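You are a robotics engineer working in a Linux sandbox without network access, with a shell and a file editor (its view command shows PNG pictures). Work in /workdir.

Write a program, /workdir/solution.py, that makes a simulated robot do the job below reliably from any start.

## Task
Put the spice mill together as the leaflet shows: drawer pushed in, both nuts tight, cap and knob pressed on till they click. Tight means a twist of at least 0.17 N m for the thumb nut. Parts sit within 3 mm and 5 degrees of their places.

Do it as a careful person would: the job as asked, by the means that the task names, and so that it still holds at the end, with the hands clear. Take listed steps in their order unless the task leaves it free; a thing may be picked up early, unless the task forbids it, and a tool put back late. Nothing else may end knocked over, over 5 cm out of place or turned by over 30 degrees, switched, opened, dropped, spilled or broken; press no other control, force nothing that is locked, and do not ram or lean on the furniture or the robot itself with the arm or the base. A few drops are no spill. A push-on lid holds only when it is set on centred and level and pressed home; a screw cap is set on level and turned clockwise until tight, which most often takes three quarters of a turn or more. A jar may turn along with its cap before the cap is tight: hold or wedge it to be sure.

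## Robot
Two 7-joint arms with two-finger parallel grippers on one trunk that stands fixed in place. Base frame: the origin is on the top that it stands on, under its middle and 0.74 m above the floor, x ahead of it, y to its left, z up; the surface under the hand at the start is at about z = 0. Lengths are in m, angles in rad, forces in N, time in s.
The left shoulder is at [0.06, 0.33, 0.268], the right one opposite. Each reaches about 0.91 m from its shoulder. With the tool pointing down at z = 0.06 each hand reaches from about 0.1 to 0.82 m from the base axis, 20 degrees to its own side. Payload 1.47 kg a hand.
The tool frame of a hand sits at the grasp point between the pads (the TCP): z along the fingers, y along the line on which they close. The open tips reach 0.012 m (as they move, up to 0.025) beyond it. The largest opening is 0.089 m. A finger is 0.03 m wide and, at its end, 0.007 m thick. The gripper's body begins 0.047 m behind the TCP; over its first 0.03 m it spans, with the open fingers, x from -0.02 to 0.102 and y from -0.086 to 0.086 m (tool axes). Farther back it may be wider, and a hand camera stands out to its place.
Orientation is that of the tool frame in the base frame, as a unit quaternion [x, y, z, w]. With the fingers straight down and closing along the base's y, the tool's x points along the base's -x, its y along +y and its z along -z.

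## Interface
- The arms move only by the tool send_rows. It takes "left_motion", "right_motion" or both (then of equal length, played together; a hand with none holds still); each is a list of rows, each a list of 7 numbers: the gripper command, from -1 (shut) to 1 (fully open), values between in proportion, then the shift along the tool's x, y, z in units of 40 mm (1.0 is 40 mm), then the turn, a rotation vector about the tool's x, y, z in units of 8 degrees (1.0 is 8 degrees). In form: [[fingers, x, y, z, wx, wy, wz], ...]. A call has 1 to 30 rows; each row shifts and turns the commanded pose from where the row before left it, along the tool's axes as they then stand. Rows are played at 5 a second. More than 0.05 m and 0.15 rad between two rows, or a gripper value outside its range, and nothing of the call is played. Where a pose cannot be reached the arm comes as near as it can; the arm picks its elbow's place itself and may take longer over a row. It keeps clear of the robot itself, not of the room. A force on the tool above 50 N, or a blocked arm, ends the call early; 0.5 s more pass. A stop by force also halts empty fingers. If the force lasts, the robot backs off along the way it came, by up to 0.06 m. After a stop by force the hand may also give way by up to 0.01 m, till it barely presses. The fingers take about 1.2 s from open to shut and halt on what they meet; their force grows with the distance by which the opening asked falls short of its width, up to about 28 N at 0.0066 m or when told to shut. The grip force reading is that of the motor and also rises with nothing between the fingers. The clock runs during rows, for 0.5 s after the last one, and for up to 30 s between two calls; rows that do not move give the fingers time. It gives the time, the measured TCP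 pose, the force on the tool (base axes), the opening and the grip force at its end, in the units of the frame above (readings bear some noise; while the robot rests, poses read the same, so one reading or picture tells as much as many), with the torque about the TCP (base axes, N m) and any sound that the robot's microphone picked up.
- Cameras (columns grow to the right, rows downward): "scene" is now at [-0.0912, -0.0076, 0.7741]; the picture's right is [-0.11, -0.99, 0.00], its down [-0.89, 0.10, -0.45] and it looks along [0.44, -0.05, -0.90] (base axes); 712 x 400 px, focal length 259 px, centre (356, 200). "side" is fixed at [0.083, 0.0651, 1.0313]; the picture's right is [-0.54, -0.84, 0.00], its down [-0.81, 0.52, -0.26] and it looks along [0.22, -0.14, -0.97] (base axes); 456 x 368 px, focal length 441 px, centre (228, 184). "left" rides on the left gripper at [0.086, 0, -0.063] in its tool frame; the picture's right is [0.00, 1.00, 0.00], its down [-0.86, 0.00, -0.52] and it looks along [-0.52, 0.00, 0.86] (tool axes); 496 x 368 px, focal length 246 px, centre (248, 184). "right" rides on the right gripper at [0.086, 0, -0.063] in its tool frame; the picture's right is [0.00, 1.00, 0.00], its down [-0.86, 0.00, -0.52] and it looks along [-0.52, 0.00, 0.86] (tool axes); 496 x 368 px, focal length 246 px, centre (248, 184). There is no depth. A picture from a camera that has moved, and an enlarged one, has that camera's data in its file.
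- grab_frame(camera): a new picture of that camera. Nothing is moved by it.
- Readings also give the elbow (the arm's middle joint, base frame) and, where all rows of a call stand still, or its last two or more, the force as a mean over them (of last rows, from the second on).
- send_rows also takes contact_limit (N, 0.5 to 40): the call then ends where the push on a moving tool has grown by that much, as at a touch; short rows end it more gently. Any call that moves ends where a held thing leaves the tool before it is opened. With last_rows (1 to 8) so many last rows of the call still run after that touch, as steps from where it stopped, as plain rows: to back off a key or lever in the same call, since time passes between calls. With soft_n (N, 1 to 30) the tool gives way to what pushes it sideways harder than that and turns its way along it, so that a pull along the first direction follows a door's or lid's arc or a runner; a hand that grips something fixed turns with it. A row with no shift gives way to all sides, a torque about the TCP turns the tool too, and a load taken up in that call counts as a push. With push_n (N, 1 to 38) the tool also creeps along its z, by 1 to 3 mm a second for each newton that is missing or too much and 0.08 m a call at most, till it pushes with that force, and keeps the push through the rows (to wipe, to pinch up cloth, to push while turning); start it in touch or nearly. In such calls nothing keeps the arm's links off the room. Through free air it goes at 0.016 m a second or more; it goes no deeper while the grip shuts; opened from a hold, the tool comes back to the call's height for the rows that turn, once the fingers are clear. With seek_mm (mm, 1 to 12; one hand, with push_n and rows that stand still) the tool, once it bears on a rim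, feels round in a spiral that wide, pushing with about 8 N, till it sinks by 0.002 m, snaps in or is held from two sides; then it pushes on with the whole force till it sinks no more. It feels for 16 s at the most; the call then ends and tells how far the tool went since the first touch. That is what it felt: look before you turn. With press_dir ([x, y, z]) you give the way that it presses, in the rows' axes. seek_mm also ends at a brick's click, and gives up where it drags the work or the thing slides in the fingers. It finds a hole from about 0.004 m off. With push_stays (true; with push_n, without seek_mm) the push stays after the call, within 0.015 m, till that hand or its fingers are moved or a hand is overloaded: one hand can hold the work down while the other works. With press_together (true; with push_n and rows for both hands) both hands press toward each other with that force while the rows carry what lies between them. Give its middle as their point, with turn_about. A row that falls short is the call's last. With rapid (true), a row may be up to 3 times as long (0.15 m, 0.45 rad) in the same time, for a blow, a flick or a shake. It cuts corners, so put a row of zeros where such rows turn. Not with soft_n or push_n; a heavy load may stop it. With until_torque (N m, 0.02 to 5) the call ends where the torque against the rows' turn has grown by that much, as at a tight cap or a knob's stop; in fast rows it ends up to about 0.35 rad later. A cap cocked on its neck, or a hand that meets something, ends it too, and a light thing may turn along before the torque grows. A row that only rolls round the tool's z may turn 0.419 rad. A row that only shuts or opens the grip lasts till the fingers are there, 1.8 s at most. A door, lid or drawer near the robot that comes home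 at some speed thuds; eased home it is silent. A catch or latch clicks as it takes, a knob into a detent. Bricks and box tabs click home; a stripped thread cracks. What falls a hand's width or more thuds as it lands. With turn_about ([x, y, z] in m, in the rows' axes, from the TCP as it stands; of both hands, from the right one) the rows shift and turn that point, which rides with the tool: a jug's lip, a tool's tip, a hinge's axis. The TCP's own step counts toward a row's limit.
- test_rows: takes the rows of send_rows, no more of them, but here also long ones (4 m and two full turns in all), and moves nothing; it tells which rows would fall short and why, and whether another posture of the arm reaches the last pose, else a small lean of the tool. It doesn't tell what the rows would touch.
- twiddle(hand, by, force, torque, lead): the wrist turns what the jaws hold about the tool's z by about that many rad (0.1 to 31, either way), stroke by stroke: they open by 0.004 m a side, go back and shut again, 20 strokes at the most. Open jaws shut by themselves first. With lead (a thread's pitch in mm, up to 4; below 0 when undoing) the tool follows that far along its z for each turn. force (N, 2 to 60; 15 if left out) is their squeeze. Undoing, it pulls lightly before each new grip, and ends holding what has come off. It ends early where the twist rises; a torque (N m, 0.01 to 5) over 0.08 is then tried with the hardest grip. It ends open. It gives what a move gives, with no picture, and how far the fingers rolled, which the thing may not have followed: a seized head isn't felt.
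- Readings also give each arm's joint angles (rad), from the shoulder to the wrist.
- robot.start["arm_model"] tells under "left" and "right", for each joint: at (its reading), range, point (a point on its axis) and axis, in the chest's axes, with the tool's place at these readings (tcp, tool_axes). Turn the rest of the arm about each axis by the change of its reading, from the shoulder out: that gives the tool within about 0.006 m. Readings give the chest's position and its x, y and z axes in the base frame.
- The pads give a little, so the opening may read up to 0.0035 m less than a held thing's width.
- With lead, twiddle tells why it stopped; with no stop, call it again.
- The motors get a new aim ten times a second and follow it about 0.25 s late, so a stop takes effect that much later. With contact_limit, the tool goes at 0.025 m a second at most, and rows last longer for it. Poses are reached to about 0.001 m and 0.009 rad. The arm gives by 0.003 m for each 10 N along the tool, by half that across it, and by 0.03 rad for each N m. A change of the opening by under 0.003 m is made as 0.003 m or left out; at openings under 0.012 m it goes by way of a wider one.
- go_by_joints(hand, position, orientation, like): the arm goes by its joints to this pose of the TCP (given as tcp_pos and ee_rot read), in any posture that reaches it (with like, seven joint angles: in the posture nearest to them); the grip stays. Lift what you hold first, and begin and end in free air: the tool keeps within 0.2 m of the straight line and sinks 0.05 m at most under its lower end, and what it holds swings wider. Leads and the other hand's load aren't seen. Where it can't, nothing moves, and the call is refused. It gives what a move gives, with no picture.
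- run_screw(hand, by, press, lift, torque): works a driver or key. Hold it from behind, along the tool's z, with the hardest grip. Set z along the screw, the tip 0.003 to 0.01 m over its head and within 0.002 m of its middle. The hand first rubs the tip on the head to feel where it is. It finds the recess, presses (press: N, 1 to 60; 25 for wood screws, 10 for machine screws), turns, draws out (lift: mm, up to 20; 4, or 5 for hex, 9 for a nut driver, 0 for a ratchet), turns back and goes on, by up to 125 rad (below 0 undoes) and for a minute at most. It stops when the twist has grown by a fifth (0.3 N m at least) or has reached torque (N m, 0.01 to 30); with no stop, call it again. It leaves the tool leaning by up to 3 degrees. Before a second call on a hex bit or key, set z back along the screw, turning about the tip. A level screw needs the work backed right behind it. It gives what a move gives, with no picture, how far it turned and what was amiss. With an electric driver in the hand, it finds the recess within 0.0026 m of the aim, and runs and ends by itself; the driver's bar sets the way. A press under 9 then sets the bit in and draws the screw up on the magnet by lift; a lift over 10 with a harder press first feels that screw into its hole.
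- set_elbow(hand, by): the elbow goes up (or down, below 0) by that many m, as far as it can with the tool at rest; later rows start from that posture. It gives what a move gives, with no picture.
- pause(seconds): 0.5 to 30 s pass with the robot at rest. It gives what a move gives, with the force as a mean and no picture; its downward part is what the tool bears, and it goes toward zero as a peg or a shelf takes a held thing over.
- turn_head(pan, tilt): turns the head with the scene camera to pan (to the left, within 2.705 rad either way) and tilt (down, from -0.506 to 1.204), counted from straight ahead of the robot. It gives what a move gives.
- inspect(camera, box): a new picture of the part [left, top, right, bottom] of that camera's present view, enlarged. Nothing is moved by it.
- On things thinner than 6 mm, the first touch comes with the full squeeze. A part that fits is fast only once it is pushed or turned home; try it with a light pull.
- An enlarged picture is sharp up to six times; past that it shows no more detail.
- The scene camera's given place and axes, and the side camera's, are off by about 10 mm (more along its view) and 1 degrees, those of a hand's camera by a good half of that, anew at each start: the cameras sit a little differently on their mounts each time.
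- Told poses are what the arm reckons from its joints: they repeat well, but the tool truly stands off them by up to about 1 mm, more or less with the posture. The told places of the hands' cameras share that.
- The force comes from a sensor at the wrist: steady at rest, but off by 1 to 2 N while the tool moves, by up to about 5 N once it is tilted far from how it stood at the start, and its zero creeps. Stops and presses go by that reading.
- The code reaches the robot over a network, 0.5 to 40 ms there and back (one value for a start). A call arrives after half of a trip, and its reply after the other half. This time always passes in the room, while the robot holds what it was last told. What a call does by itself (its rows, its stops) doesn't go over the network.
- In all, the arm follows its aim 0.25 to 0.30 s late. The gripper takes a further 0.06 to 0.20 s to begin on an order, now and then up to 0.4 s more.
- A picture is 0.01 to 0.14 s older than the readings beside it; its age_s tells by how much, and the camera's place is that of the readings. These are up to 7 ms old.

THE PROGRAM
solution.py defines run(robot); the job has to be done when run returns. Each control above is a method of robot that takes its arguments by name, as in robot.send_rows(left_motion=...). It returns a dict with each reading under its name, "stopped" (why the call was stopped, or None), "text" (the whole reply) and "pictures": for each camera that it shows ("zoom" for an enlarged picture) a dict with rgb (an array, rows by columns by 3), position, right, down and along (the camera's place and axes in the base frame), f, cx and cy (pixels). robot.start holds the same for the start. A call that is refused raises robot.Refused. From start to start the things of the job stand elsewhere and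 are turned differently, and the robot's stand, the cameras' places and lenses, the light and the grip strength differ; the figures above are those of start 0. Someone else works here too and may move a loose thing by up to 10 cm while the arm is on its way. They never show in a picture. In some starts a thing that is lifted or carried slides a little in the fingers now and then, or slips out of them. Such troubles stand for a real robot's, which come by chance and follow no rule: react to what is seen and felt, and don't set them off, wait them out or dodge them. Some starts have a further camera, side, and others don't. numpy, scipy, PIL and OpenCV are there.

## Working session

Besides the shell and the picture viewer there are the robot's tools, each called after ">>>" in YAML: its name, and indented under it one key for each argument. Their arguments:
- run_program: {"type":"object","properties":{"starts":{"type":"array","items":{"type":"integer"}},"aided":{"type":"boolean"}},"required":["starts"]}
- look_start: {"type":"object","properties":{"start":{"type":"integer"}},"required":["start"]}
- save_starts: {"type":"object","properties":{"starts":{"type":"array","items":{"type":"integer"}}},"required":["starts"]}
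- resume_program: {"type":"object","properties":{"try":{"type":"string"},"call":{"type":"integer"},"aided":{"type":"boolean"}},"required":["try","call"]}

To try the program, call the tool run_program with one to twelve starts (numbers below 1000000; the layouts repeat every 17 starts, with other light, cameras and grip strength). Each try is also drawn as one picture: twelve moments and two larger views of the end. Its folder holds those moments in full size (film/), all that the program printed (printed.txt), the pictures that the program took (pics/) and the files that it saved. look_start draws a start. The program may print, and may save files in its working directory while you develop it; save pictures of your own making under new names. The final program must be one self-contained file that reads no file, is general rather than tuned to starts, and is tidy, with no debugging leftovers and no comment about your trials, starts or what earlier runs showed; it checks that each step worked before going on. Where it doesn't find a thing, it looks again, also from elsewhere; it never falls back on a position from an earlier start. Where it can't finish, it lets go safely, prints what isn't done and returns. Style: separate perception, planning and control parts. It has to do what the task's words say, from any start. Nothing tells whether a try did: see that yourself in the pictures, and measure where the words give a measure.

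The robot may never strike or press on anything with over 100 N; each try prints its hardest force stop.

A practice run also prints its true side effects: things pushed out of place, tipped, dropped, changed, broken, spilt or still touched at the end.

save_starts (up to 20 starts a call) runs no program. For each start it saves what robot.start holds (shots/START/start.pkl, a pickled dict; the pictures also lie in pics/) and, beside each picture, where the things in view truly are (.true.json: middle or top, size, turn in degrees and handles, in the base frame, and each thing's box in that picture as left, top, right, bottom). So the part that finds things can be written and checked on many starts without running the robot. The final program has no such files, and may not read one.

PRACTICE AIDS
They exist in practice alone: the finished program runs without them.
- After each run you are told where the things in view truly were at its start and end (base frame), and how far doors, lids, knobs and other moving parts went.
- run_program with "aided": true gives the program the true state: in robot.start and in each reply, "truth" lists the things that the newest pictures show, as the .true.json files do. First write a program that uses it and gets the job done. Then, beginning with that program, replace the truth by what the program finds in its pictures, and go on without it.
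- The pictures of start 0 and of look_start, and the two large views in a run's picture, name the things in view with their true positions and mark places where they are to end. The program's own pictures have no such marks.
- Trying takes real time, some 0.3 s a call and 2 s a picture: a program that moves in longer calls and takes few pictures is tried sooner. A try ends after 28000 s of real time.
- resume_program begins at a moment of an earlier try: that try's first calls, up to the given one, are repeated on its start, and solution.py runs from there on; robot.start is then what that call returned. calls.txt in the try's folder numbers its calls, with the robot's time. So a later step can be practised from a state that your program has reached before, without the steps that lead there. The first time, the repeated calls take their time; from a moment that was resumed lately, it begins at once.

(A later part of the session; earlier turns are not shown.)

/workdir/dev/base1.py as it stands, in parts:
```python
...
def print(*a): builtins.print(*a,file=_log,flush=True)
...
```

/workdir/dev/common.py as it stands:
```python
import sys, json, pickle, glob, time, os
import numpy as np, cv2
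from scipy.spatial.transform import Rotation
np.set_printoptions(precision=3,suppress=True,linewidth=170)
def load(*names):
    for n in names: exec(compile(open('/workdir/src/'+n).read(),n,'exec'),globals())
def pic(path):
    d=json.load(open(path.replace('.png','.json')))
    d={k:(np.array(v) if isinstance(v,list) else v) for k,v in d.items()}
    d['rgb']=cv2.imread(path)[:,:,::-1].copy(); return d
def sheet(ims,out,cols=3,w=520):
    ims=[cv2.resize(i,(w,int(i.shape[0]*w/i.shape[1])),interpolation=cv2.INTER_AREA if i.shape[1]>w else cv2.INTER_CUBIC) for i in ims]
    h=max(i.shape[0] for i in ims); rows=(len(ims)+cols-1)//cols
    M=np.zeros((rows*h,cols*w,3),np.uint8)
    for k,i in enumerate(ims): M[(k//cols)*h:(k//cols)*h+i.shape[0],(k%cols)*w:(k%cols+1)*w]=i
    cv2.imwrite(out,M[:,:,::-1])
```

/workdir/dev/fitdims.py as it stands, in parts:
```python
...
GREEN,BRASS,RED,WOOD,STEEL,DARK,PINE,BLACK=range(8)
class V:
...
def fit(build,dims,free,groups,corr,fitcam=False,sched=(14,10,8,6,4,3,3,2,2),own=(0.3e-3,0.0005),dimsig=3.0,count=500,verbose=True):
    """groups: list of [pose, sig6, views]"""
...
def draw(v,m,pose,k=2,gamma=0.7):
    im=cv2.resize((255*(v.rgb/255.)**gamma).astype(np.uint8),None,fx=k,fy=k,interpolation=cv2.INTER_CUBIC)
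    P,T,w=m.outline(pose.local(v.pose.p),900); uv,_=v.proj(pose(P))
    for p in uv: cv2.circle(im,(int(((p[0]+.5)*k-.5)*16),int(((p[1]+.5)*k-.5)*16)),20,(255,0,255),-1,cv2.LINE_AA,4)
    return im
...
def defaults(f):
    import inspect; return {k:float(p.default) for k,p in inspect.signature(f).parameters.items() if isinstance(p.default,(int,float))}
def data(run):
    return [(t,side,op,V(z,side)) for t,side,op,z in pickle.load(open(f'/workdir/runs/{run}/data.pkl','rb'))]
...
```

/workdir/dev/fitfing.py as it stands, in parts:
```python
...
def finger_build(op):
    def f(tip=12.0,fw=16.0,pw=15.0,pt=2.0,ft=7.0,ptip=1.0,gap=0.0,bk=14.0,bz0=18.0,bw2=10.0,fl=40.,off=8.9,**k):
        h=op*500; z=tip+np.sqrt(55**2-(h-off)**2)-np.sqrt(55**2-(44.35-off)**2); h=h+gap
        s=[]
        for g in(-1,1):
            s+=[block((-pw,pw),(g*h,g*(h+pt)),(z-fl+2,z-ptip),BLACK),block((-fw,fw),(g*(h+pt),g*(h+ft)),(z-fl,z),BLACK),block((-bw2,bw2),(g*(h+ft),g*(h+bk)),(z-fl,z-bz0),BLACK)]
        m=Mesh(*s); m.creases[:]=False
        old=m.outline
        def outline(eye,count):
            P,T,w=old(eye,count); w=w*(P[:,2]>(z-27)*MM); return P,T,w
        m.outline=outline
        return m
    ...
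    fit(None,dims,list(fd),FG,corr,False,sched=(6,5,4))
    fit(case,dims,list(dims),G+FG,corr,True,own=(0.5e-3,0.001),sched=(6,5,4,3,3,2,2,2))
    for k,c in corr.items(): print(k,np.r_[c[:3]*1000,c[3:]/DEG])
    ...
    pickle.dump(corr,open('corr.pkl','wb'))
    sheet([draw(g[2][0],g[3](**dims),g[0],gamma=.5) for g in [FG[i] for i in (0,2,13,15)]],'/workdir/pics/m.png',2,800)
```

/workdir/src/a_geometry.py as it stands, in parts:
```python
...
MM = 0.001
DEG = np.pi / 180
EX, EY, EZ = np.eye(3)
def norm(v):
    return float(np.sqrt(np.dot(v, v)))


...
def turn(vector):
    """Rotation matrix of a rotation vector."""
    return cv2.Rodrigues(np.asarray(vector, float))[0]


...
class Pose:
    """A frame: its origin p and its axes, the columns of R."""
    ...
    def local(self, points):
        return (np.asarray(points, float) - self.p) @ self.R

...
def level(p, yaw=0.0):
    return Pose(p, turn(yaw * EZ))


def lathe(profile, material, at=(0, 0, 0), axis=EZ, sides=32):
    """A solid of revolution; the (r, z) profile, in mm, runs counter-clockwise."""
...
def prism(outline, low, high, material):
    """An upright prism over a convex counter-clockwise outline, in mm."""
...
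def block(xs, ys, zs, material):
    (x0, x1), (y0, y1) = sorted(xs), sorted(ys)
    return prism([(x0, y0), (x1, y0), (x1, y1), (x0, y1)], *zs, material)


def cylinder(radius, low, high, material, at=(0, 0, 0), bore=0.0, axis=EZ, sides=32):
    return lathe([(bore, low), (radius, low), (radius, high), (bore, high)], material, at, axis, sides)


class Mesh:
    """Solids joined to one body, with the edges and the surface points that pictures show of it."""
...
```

View /workdir/pics/m.png

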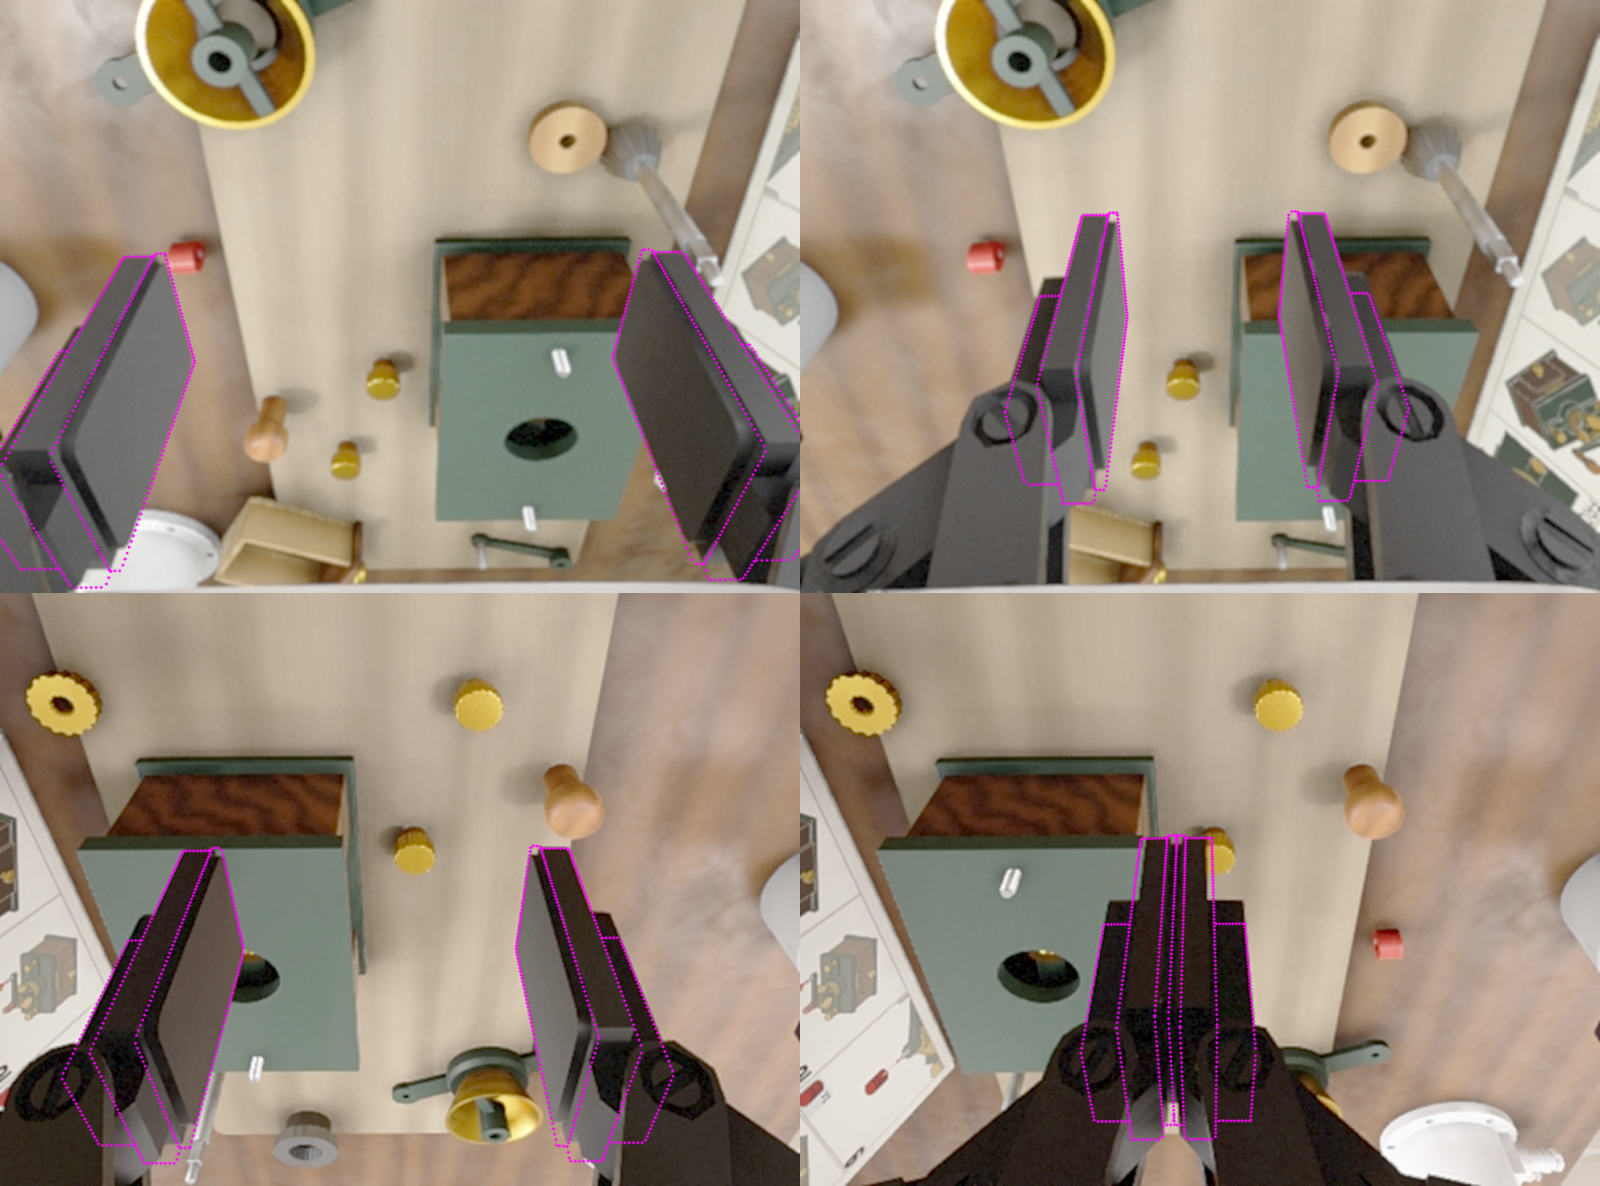

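```bash
cd /workdir/dev; sed -i 's/tip=12.0,fw=16.0,pw=15.0,pt=2.0,ft=7.0,ptip=1.0,gap=0.0,bk=14.0,bz0=18.0,bw2=10.0,fl=40.,off=8.9/tip=12.1,fw=16.0,pw=15.0,pt=2.0,ft=7.0,ptip=1.0,gap=0.0,bk=12.5,bz0=13.0,bw2=10.0,fl=41.,off=9.0/; s/if t==.fingers.: v.fixed/if t=="fingers" and o>0.01: v.fixed/; s/(0,2,13,15)/(0,2,9,11)/; s/fit(None,dims,\[.tip.\],FG,corr,False,sched=(16,12,8,8))/fit(case,dims,["W","Dp","sx"],G+FG,corr,True,sched=(12,8,8,6,4,4))/; s/^    fit(None,dims,list(fd).*//; s/sched=(6,5,4,3,3,2,2,2)/sched=(3,3,3,2,2,2,2,2)/' fitfing.py; python3 fitfing.py | grep -v pose; python3 - <<'EOF'
from fitdims import *
import re
# told mount within one run
lines=[l for l in open('/workdir/runs/007_start0/log.txt') if ' move ' in l]
D=data('007_start0'); out=[]
for t,s,o,v in D:
    if t!='case': continue
    best=None
    for l in lines:
        if not l.startswith(s): continue
        a=re.findall(r'\[([^\]]*)\]',l); p=np.array(a[0].split(),float)+np.array(a[1].split(),float)/1000
        m=v.told.local(p)*1000
        if best is None or norm(m-[0,41.3,98.3])<norm(best-[0,41.3,98.3]): best=m
    print(s,best)
EOF
```

```text
res [0.4  0.29 0.28 0.23 0.44 0.43 0.45 0.57 0.51 0.31 0.26 0.42 0.27 0.26 0.21 0.5  0.46 0.27 0.27 0.31 0.41 0.35 0.34 0.51 0.72 0.28 0.23 0.49 0.3  0.32 0.31 0.52 1.09
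 0.58 0.72 0.88 0.46 0.6  0.97 0.44 0.61 0.77 0.58 0.6 ]
W=88.06(0.07) Dp=59.07(0.06) sx=74.09(0.15)
res [0.36 0.2  0.23 0.18 0.37 0.28 0.43 0.35 0.23 0.17 0.17 0.3  0.19 0.2  0.21 0.21 0.42 0.2  0.23 0.19 0.33 0.2  0.25 0.37 0.25 0.23 0.17 0.3  0.27 0.19 0.25 0.27 0.44
 0.42 0.41 0.18 0.43 0.21 0.3  0.45 0.31 0.23 0.35 0.18]
W=87.67(0.14) Dp=58.80(0.10) top=77.39(0.46) tt=9.04(0.17) bt=8.97(0.61) ww=82.02(0.19) wd=54.79(0.14) hole=21.30(0.05) sx=73.83(0.15) sr=2.97(0.06) sh=90.18(0.53) bz=57.99(0.51) br=13.49(0.06) bh=4.75(0.10) ow=42.16(0.35) oh=46.00(3.00) bw=89.45(0.21) bd=59.49(0.16) tip=13.37(0.53) fw=15.69(0.18) pw=14.99(0.10) pt=1.76(0.07) ft=6.78(0.09) ptip=1.39(0.26) gap=0.17(0.05) bk=13.75(0.13) bz0=11.72(0.31) bw2=7.43(0.25) fl=41.00(3.00) off=8.59(0.24)
007_start0left [-1.64   4.25  -8.917 -0.254  0.439  0.32 ]
007_start0right [-1.926 -4.61   0.412  0.403 -0.376 -0.699]
007_start17left [-1.179 -2.208  5.439 -0.001  0.008  0.232]
007_start17right [ 5.069 -2.925 -5.481 -0.7   -0.146  0.342]
[0.109 0.213 0.21  0.011 0.007 0.007]
[0.109 0.267 0.248 0.018 0.007 0.007]
left [-0.175 41.165 98.17 ]
left [-0.227 40.952 97.984]
left [-0.364 41.242 98.246]
left [-0.077 41.409 98.104]
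left [ 0.169 41.317 98.247]
left [ 0.235 41.43  97.749]
left [ 0.253 41.5   97.929]
left [-0.321 41.39  98.32 ]
right [ 0.627 40.295 98.929]
right [ 0.076 40.962 99.365]
right [ 0.725 40.877 99.147]
right [ 0.455 41.277 99.58 ]
right [-0.316 41.323 99.163]
right [-0.117 41.267 99.281]
right [-0.328 40.738 99.087]
right [ 0.481 40.612 98.703]
```

```bash
cd /workdir/dev; cat > fitparts.py <<'EOF'
from fitdims import *
def spindle(pr=3.8,pl=9.0,cr=16.5,cz=28.,cr2=9.,sr=5.,s1=89.,sq=3.5,s2=100.,tr=3.,top=109.,**k):
    return Mesh(lathe([(0,0),(pr-1.2,0),(pr,2),(pr,pl),(cr,pl),(cr2,cz),(sr,cz),(sr,s1),(0,s1)],STEEL),block((-sq,sq),(-sq,sq),(s1,s2),STEEL),lathe([(0,s2),(tr,s2),(tr,top-1),(tr-.8,top),(0,top)],STEEL,sides=16))
def ring(r0=20.5,z1=15.,r1=27.6,top=25.,ri=14.5,ri0=18.,rm=12.5,zm=17.,**k):
    return Mesh(lathe([(ri0,0),(r0,0),(r0,z1),(r1,z1),(r1,top),(ri,top),(rm,zm)],STEEL))
def hopper(rb=32.,zb=14.,rn=21.,zn=19.,rt=37.,zt=42.,rti=34.,rni=17.,hub=10.,h0=34.,h1=52.,bore=5.5,aw=10.,ah=5.,ex=74.,er=12.5,eh=3.7,bw=4.,b1=40.,**k):
    return Mesh(lathe([(rb-3,0),(rb,0),(rb,zb),(rn+2,zn),(rni,zn),(rni,zb-3),(rb-3,zb-3)],GREEN),lathe([(rni,zn),(rn,zn),(rt,zt),(rti,zt)],BRASS),cylinder(hub,h0,h1,GREEN,bore=bore),
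      *[b for g in(-1,1) for b in(block((g*(rb-2),g*(ex-6)),(-aw,aw),(0,ah-.05),GREEN),cylinder(er,0,ah,GREEN,(g*ex,0,0),bore=eh),block((-bw,bw),(g*(hub-1),g*(rti-1)),(h0,b1),GREEN))])
def wheel(r=16.5,h=8.,bore=6.,**k): return Mesh(cylinder(r,0,h,BRASS,bore=bore))
def crank(hr=11.,hh=10.,sq=3.8,w0=7.,w1=5.,ah=5.,L=82.,er=9.,eh=6.,pr=3.2,top=26.,**k):
    pts,f,mt=cylinder(hr,0,hh,GREEN,bore=1); r=np.hypot(pts[:,0],pts[:,1]); a=(np.arange(len(pts))%32)*np.pi/16; d=np.c_[np.cos(a),np.sin(a)]; d/=np.abs(d).max(1)[:,None]
    pts[r<.002,:2]=(d*sq*MM)[r<.002]
    return Mesh((pts,f,mt),prism([(7,-w0),(L-3,-w1),(L-3,w1),(7,w0)],0,ah,GREEN),cylinder(er,0,eh,GREEN,(L,0,0)),lathe([(0,eh),(pr,eh),(pr,top-1),(pr-.8,top),(0,top)],STEEL,(L,0,0),sides=16))
def nut(r0=8.5,z1=9.,r1=11.7,z2=21.,top=22.,r2=10.5,bore=3.8,**k): return Mesh(lathe([(0,12),(bore,12),(bore,0),(r0,0),(r0,z1),(r1,z1),(r1,z2),(r2,top),(0,top)],BRASS))
def cap(r=10.,h=16.,bore=3.6,**k): return Mesh(lathe([(0,10),(bore,10),(bore,0),(r,0),(r,h),(0,h)],RED))
def knob(r0=9.5,z1=19.,r1=11.,z2=24.,r2=15.,z3=32.,r3=14.5,z4=37.5,r4=11.5,top=40.,r5=7.,bore=4.,**k): return Mesh(lathe([(0,18),(bore,18),(bore,0),(r0,0),(r0,z1),(r2,z2),(r3,z3),(r4,z4),(r5,top),(0,top)],WOOD))
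def drawer(fw=47.,fh=42.,f0=0.,ft=7.,bw=40.,bh=36.,bl=95.,wt=4.,ch=2.,cl=6.,kz=21.,kr=11.,sr=3.5,k0=12.,k1=24.,fl=3.,bk=3.,**k):
    s=[block((-fw,fw),(-ft,0),(f0,fh),DARK),block((-bw+wt,bw-wt),(bl-bk-wt,bl-bk),(0,bh),PINE),block((-bw+wt,bw-wt),(0,bl-bk-wt),(0,fl),PINE),
       prism([(bw-wt,0),(bw,0),(bw,bl-cl),(bw-ch,bl),(bw-wt,bl)],0,bh,PINE),prism([(-bw,0),(wt-bw,0),(wt-bw,bl),(ch-bw,bl),(-bw,bl-cl)],0,bh,PINE),
       lathe([(0,0),(sr,0),(sr,k0-1),(kr-3,k0-.5),(kr,k0+3),(kr,k1-4),(kr-3,k1-.7),(0,k1)],BRASS,(0,-ft,kz),-EY,sides=24)]
    return Mesh(*s)
corr=pickle.load(open('corr.pkl','rb'))
D0=data('007_start0'); D1=data('007_start17')
for D,r in((D0,'007_start0'),(D1,'007_start17')):
    for t,s,o,v in D: v.cam=r+s
def old(run,ks,side): return [V(pic(f'/workdir/runs/{run}/pics/{k:03d}_zoom.png'),'007_start0'+side) for k in ks]
def get(tag): return [v for D in(D0,D1) for t,s,o,v in D if t==tag]
FLAT=[.002,.002,.0001,.001,.001,.05]
J={'spindle':(spindle,level([.426,.122,.012],7*DEG),old('004_start0',[11,13,15],'left')),
'ring':(ring,level([.381,.277,.012]),old('004_start0',[18,20,22],'left')),
'hopper':(hopper,level([.225,.194,.012],-156*DEG),old('004_start0',[25,27,29],'left')),
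'wheel':(wheel,level([.468,-.154,.012]),old('005_start0',[22,26],'right')),
'crank':(crank,level([.411,-.314,.012],159*DEG)*Pose([-.040,0,0]),old('005_start0',[31,36],'right')),
'nut':(nut,level([.256,-.156,.012]),old('005_start0',[51],'right')),
'knob':(knob,level([.204,-.101,.012]),old('005_start0',[56],'right')),
'drawer':(drawer,level([.207,-.291,.012],63*DEG)*Pose([0,-.032,0]),old('005_start0',[42,46],'right'))}
if __name__=='__main__':
  ims=[]
  for name in sys.argv[1:]:
    b,pose,vs=J[name]; vs=vs+get(name); dims=defaults(b); G=[[pose,FLAT,vs]]; print('==',name)
    fit(b,dims,[],G,corr,sched=(16,12,10),verbose=False,own=(.0004,.0005))
    fit(b,dims,list(dims),G,corr,sched=(16,14,12,10,8,8,6,5,4,3,3,3),own=(.0004,.0005))
    sel=np.linspace(0,len(vs)-1,4).round().astype(int)
    ims+=[draw(vs[i],b(**dims),G[0][0]) for i in sel]
  sheet(ims,'/workdir/pics/m.png',4,440)
EOF
python3 fitparts.py spindle ring hopper drawer
```

```text
== spindle
res [0.67 0.57 0.56 0.62 0.52 0.32 0.36]
pr=3.80(3.00) pl=7.40(0.29) cr=17.04(0.06) cz=25.04(0.27) cr2=8.89(0.07) sr=5.06(0.03) s1=87.09(0.24) sq=3.52(0.04) s2=99.01(0.24) tr=2.95(0.05) top=108.91(0.23)
pose [426.255 122.108  11.864] 6.69 0.05
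== ring
res [0.79 0.85 0.81 0.74 0.71 0.73 0.68]
r0=20.34(0.07) z1=15.77(0.08) r1=27.94(0.03) top=24.69(0.07) ri=14.60(0.04) ri0=17.56(0.14) rm=12.68(0.06) zm=16.78(0.86)
pose [381.003 276.928  11.95 ] 1.13 0.01
== hopper
res [0.34 0.29 0.34 0.62 0.39 0.41 0.43 0.21 0.43]
rb=33.78(0.13) zb=15.39(0.29) rn=16.80(0.46) zn=12.93(0.31) rt=38.19(0.06) zt=39.77(0.16) rti=34.70(0.07) rni=15.86(0.08) hub=11.30(0.09) h0=33.92(0.29) h1=51.44(0.22) bore=5.26(0.15) aw=10.89(0.09) ah=5.32(0.22) ex=73.83(0.14) er=12.63(0.09) eh=3.36(0.15) bw=4.20(0.08) b1=38.48(0.25)
pose [224.984 194.022  12.009] -156.06 0.01
== drawer
res [0.42 0.33 0.37 0.33 0.28 0.42 0.38 0.3  0.29 0.38]
fw=46.46(0.09) fh=41.57(0.16) f0=0.65(0.21) ft=7.56(0.10) bw=40.05(0.07) bh=33.55(0.12) bl=96.05(0.18) wt=5.17(0.07) ch=4.10(0.28) cl=7.80(0.49) kz=20.97(0.20) kr=10.14(0.10) sr=3.28(0.24) k0=11.45(0.20) k1=22.73(0.17) fl=4.40(0.16) bk=1.37(0.19)
pose [ 236.526 -305.984   12.07 ] 62.7 0.03
```

View /workdir/pics/m.png

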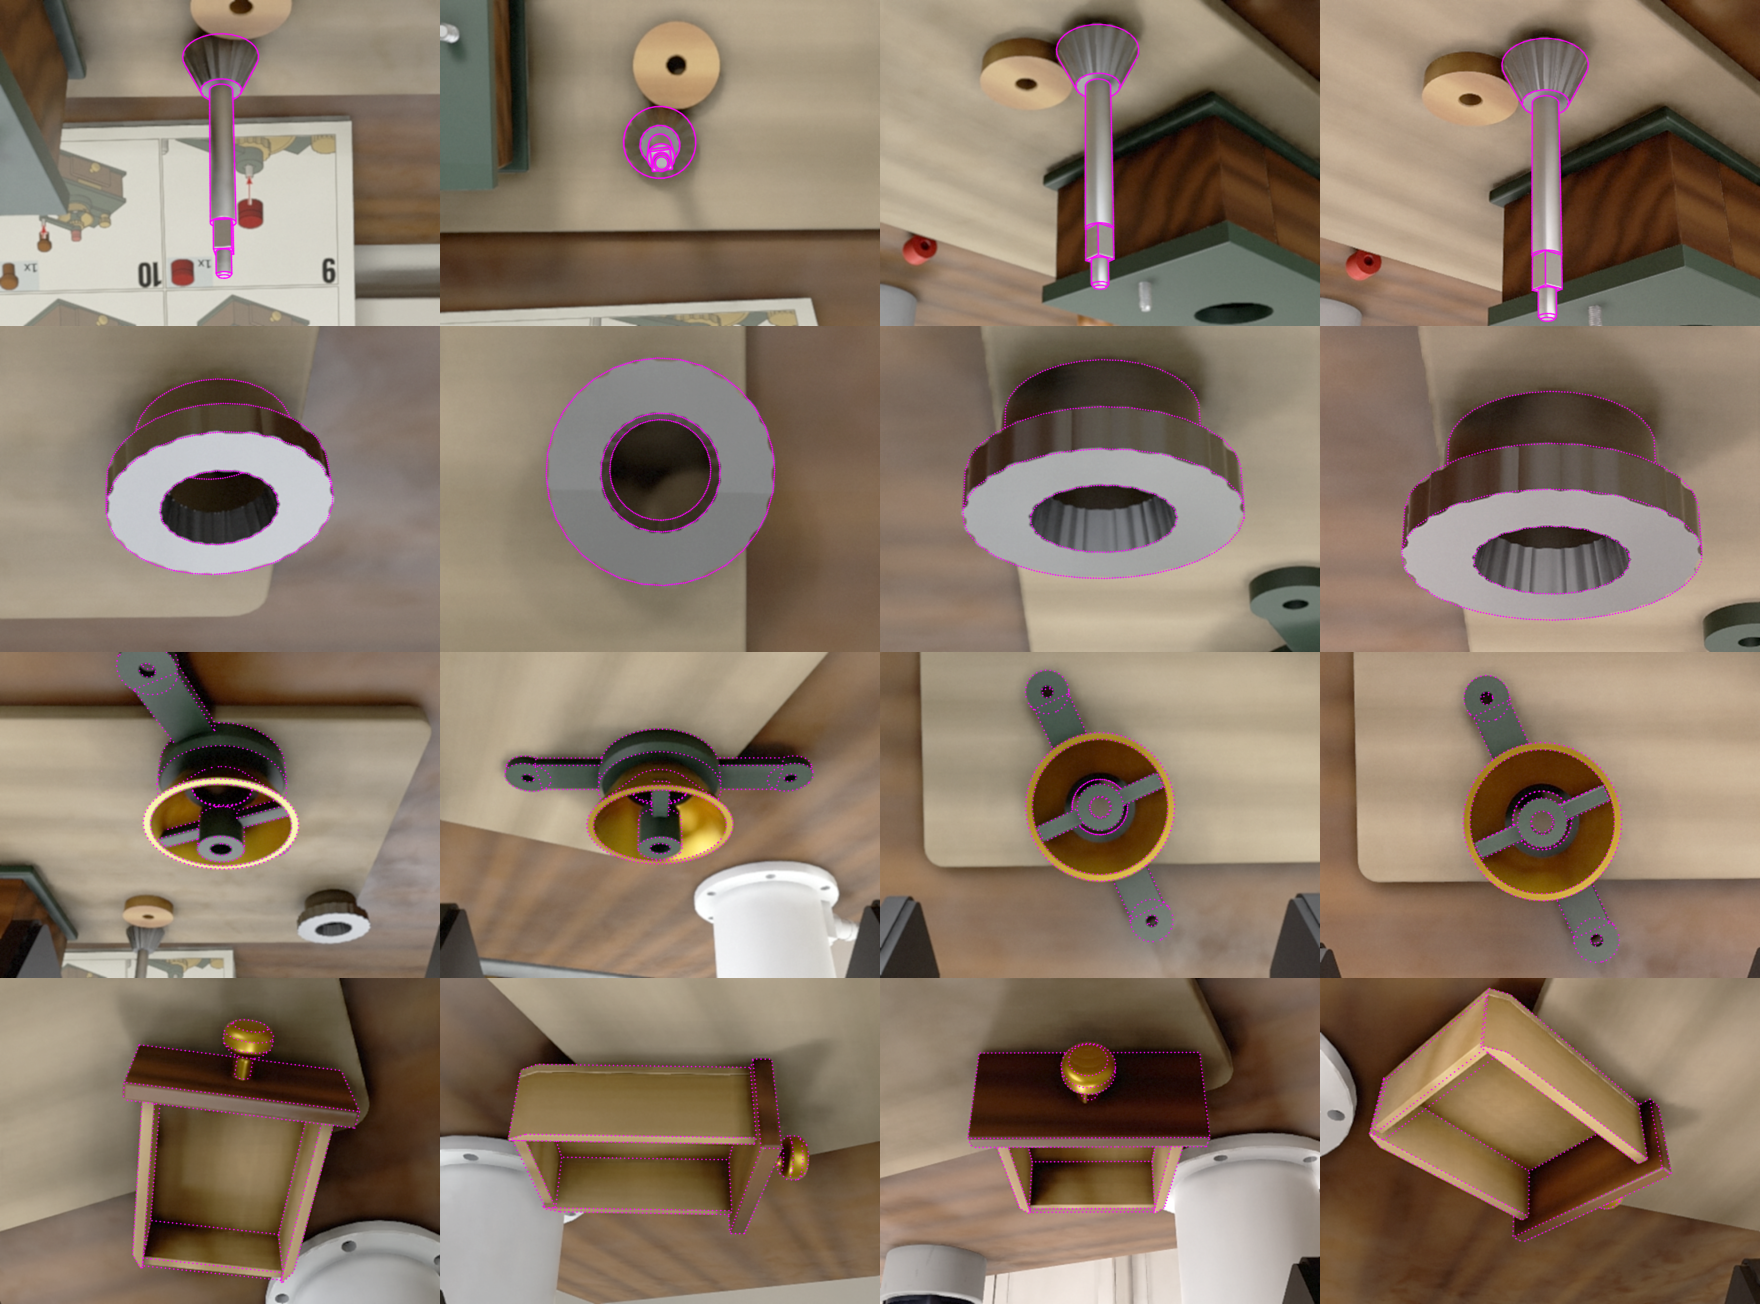

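```bash
cd /workdir/dev; python3 fitparts.py wheel crank nut knob; cp ../pics/m.png ../pics/m1.png; cat > t.py <<'EOF'
from fitparts import *
ims=[]
corr['x']=np.zeros(6)
def fr(run,ks): return [V(pic(f'/workdir/runs/{run}/pics/{k:03d}_zoom.png'),'x') for k in ks]
def go(b,pose,vs,sig,free,own,**d):
    dims=defaults(b); dims.update(d); G=[[pose,sig,vs]]
    fit(b,dims,[],G,corr,sched=(40,30,24,16,12,10),verbose=False,own=own)
    fit(b,dims,free,G,corr,sched=(12,10,8,8,6,5,4,3,3,3),own=own)
    ims.extend(draw(v,b(**dims),G[0][0],gamma=.5) for v in vs[-2:])
go(cap,Pose([.165,.042,.01],turn([0,-np.pi/2,0]))*Pose([0,0,-.008]),old('005_start0',[61,66,71],'right'),[.003]*3+[.2]*3,['r','h','bore'],(.0004,.0005))
go(case,level([.373,.048,.012],14*DEG),fr('006_start7',[22,27]),[.002,.002,.001,.002,.002,.02],['ow','oh','bt','wd','ww','bd'],(.004,.005),W=87.8,Dp=58.8,top=78,tt=9,bt=8,ww=82,wd=54.8,hole=21.3,bz=58.5,br=13.5,ow=42)
sheet(ims,'/workdir/pics/m.png',4,440)
a=cv2.imread('/workdir/pics/m1.png'); b=cv2.imread('/workdir/pics/m.png'); cv2.imwrite('/workdir/pics/m.png',np.vstack([a,b]))
EOF
python3 t.py
```

```text
== wheel
res [1.27 1.28]
r=16.36(0.04) h=8.44(0.16) bore=6.04(0.03)
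pose [ 467.572 -154.01    12.009] 0.41 0.0
== crank
res [0.35 0.24 0.39 0.25 0.39 0.32]
hr=10.96(0.04) hh=11.72(0.07) sq=3.57(0.06) w0=6.81(0.08) w1=4.93(0.08) ah=5.22(0.07) L=81.89(0.11) er=8.91(0.06) eh=5.77(0.10) pr=4.03(0.05) top=25.40(0.13)
pose [ 447.932 -327.206   12.181] 159.45 0.04
== nut
res [0.89 0.72 1.13 0.63 1.19]
r0=7.82(0.03) z1=10.26(0.05) r1=11.55(0.02) z2=21.58(0.06) top=21.89(0.05) r2=11.11(0.03) bore=3.80(3.00)
pose [ 255.801 -155.626   12.055] 0.5 0.02
== knob
res [0.49 0.52 0.5  0.53 0.53]
r0=9.89(0.03) z1=19.83(0.08) r1=11.00(3.00) z2=25.17(0.08) r2=14.83(0.04) z3=34.27(0.16) r3=14.89(0.04) z4=37.89(0.08) r4=13.28(0.04) top=40.00(3.00) r5=7.00(3.00) bore=4.00(3.00)
pose [ 203.99  -100.468   12.099] 1.22 0.04
res [0.3  0.56 0.27]
r=10.02(0.02) h=15.83(0.04) bore=4.23(0.07)
pose [172.831  42.174   9.95 ] -83.91 89.92
res [0.44 0.74]
ow=40.31(0.27) oh=44.64(0.49) bt=6.51(0.45) wd=52.01(0.95) ww=80.23(0.50) bd=59.21(0.90)
pose [371.926  49.871  11.988] 14.55 0.05
```

View /workdir/pics/m.png

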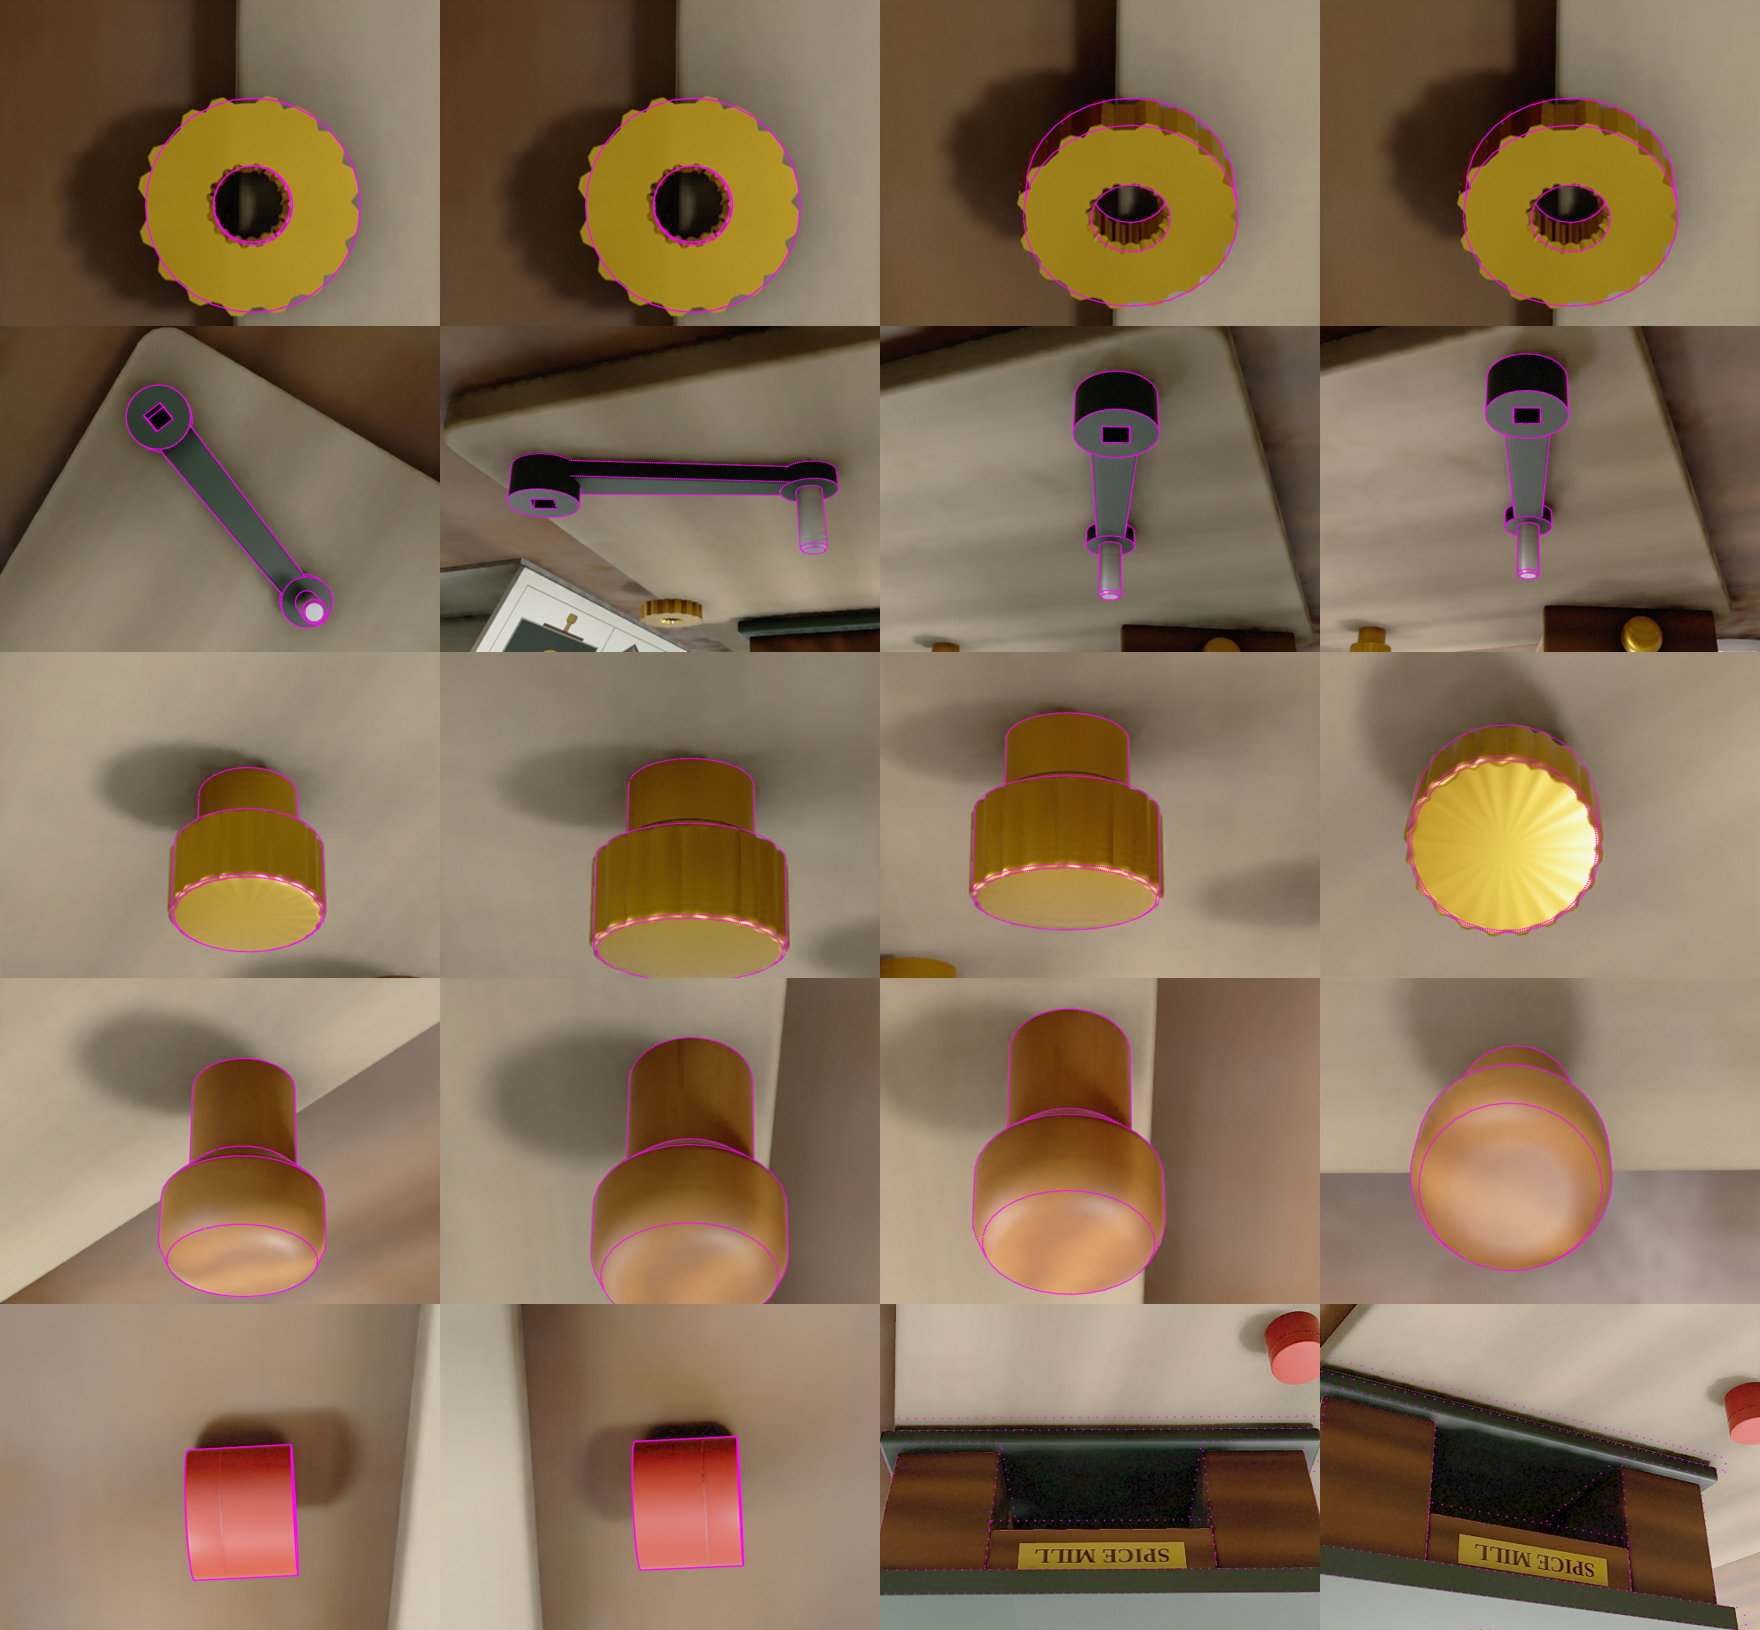

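>>> run_program:
  starts: [0]
  aided: true

```text
start 0: the program ran to its end; ended at 85 s after 80 calls; force stops 2, the hardest at 50 N; side effects: none; picture: runs/008_start0/film.png
truly, at the start (base frame, m): spice mill case middle [0.38, -0.03, 0.058], turned -90.0 degrees; mill drawer middle [0.207, -0.291, 0.033], turned 63.0 degrees; cone spindle middle [0.426, 0.122, 0.067], turned 7.0 degrees; burr ring middle [0.381, 0.277, 0.025], turned 158.0 degrees; mill hopper middle [0.225, 0.194, 0.038], turned -156.0 degrees; setting wheel middle [0.468, -0.154, 0.016], turned 110.0 degrees; mill crank middle [0.411, -0.314, 0.025], turned 159.0 degrees; thumb nut middle [0.287, -0.059, 0.023], turned -139.0 degrees; thumb nut middle [0.256, -0.156, 0.023], turned -143.0 degrees; spindle cap middle [0.165, 0.042, 0.01], turned 95.0 degrees; crank knob middle [0.204, -0.101, 0.032], turned -69.0 degrees; spice mill leaflet middle [0.609, -0.01, 0.133], turned -88.0 degrees; spice mill board middle [0.33, -0.03, 0.011], turned -90.0 degrees
truly, at the end (base frame, m): spice mill case middle [0.38, -0.03, 0.058], turned -90.0 degrees; mill drawer middle [0.207, -0.291, 0.033], turned 63.0 degrees; cone spindle middle [0.426, 0.122, 0.067], turned 7.0 degrees; burr ring middle [0.381, 0.277, 0.025], turned 159.0 degrees; mill hopper middle [0.225, 0.194, 0.038], turned -156.0 degrees; setting wheel middle [0.468, -0.154, 0.016], turned 110.0 degrees; mill crank middle [0.411, -0.314, 0.025], turned 159.0 degrees; thumb nut middle [0.287, -0.059, 0.023], turned -139.0 degrees; thumb nut middle [0.256, -0.156, 0.023], turned -143.0 degrees; spindle cap middle [0.165, 0.042, 0.01], turned 95.0 degrees; crank knob middle [0.204, -0.101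, 0.032], turned -68.0 degrees; spice mill board middle [0.33, -0.03, 0.011], turned -90.0 degrees; spice mill leaflet middle [0.609, -0.01, 0.133], turned -88.0 degrees
```

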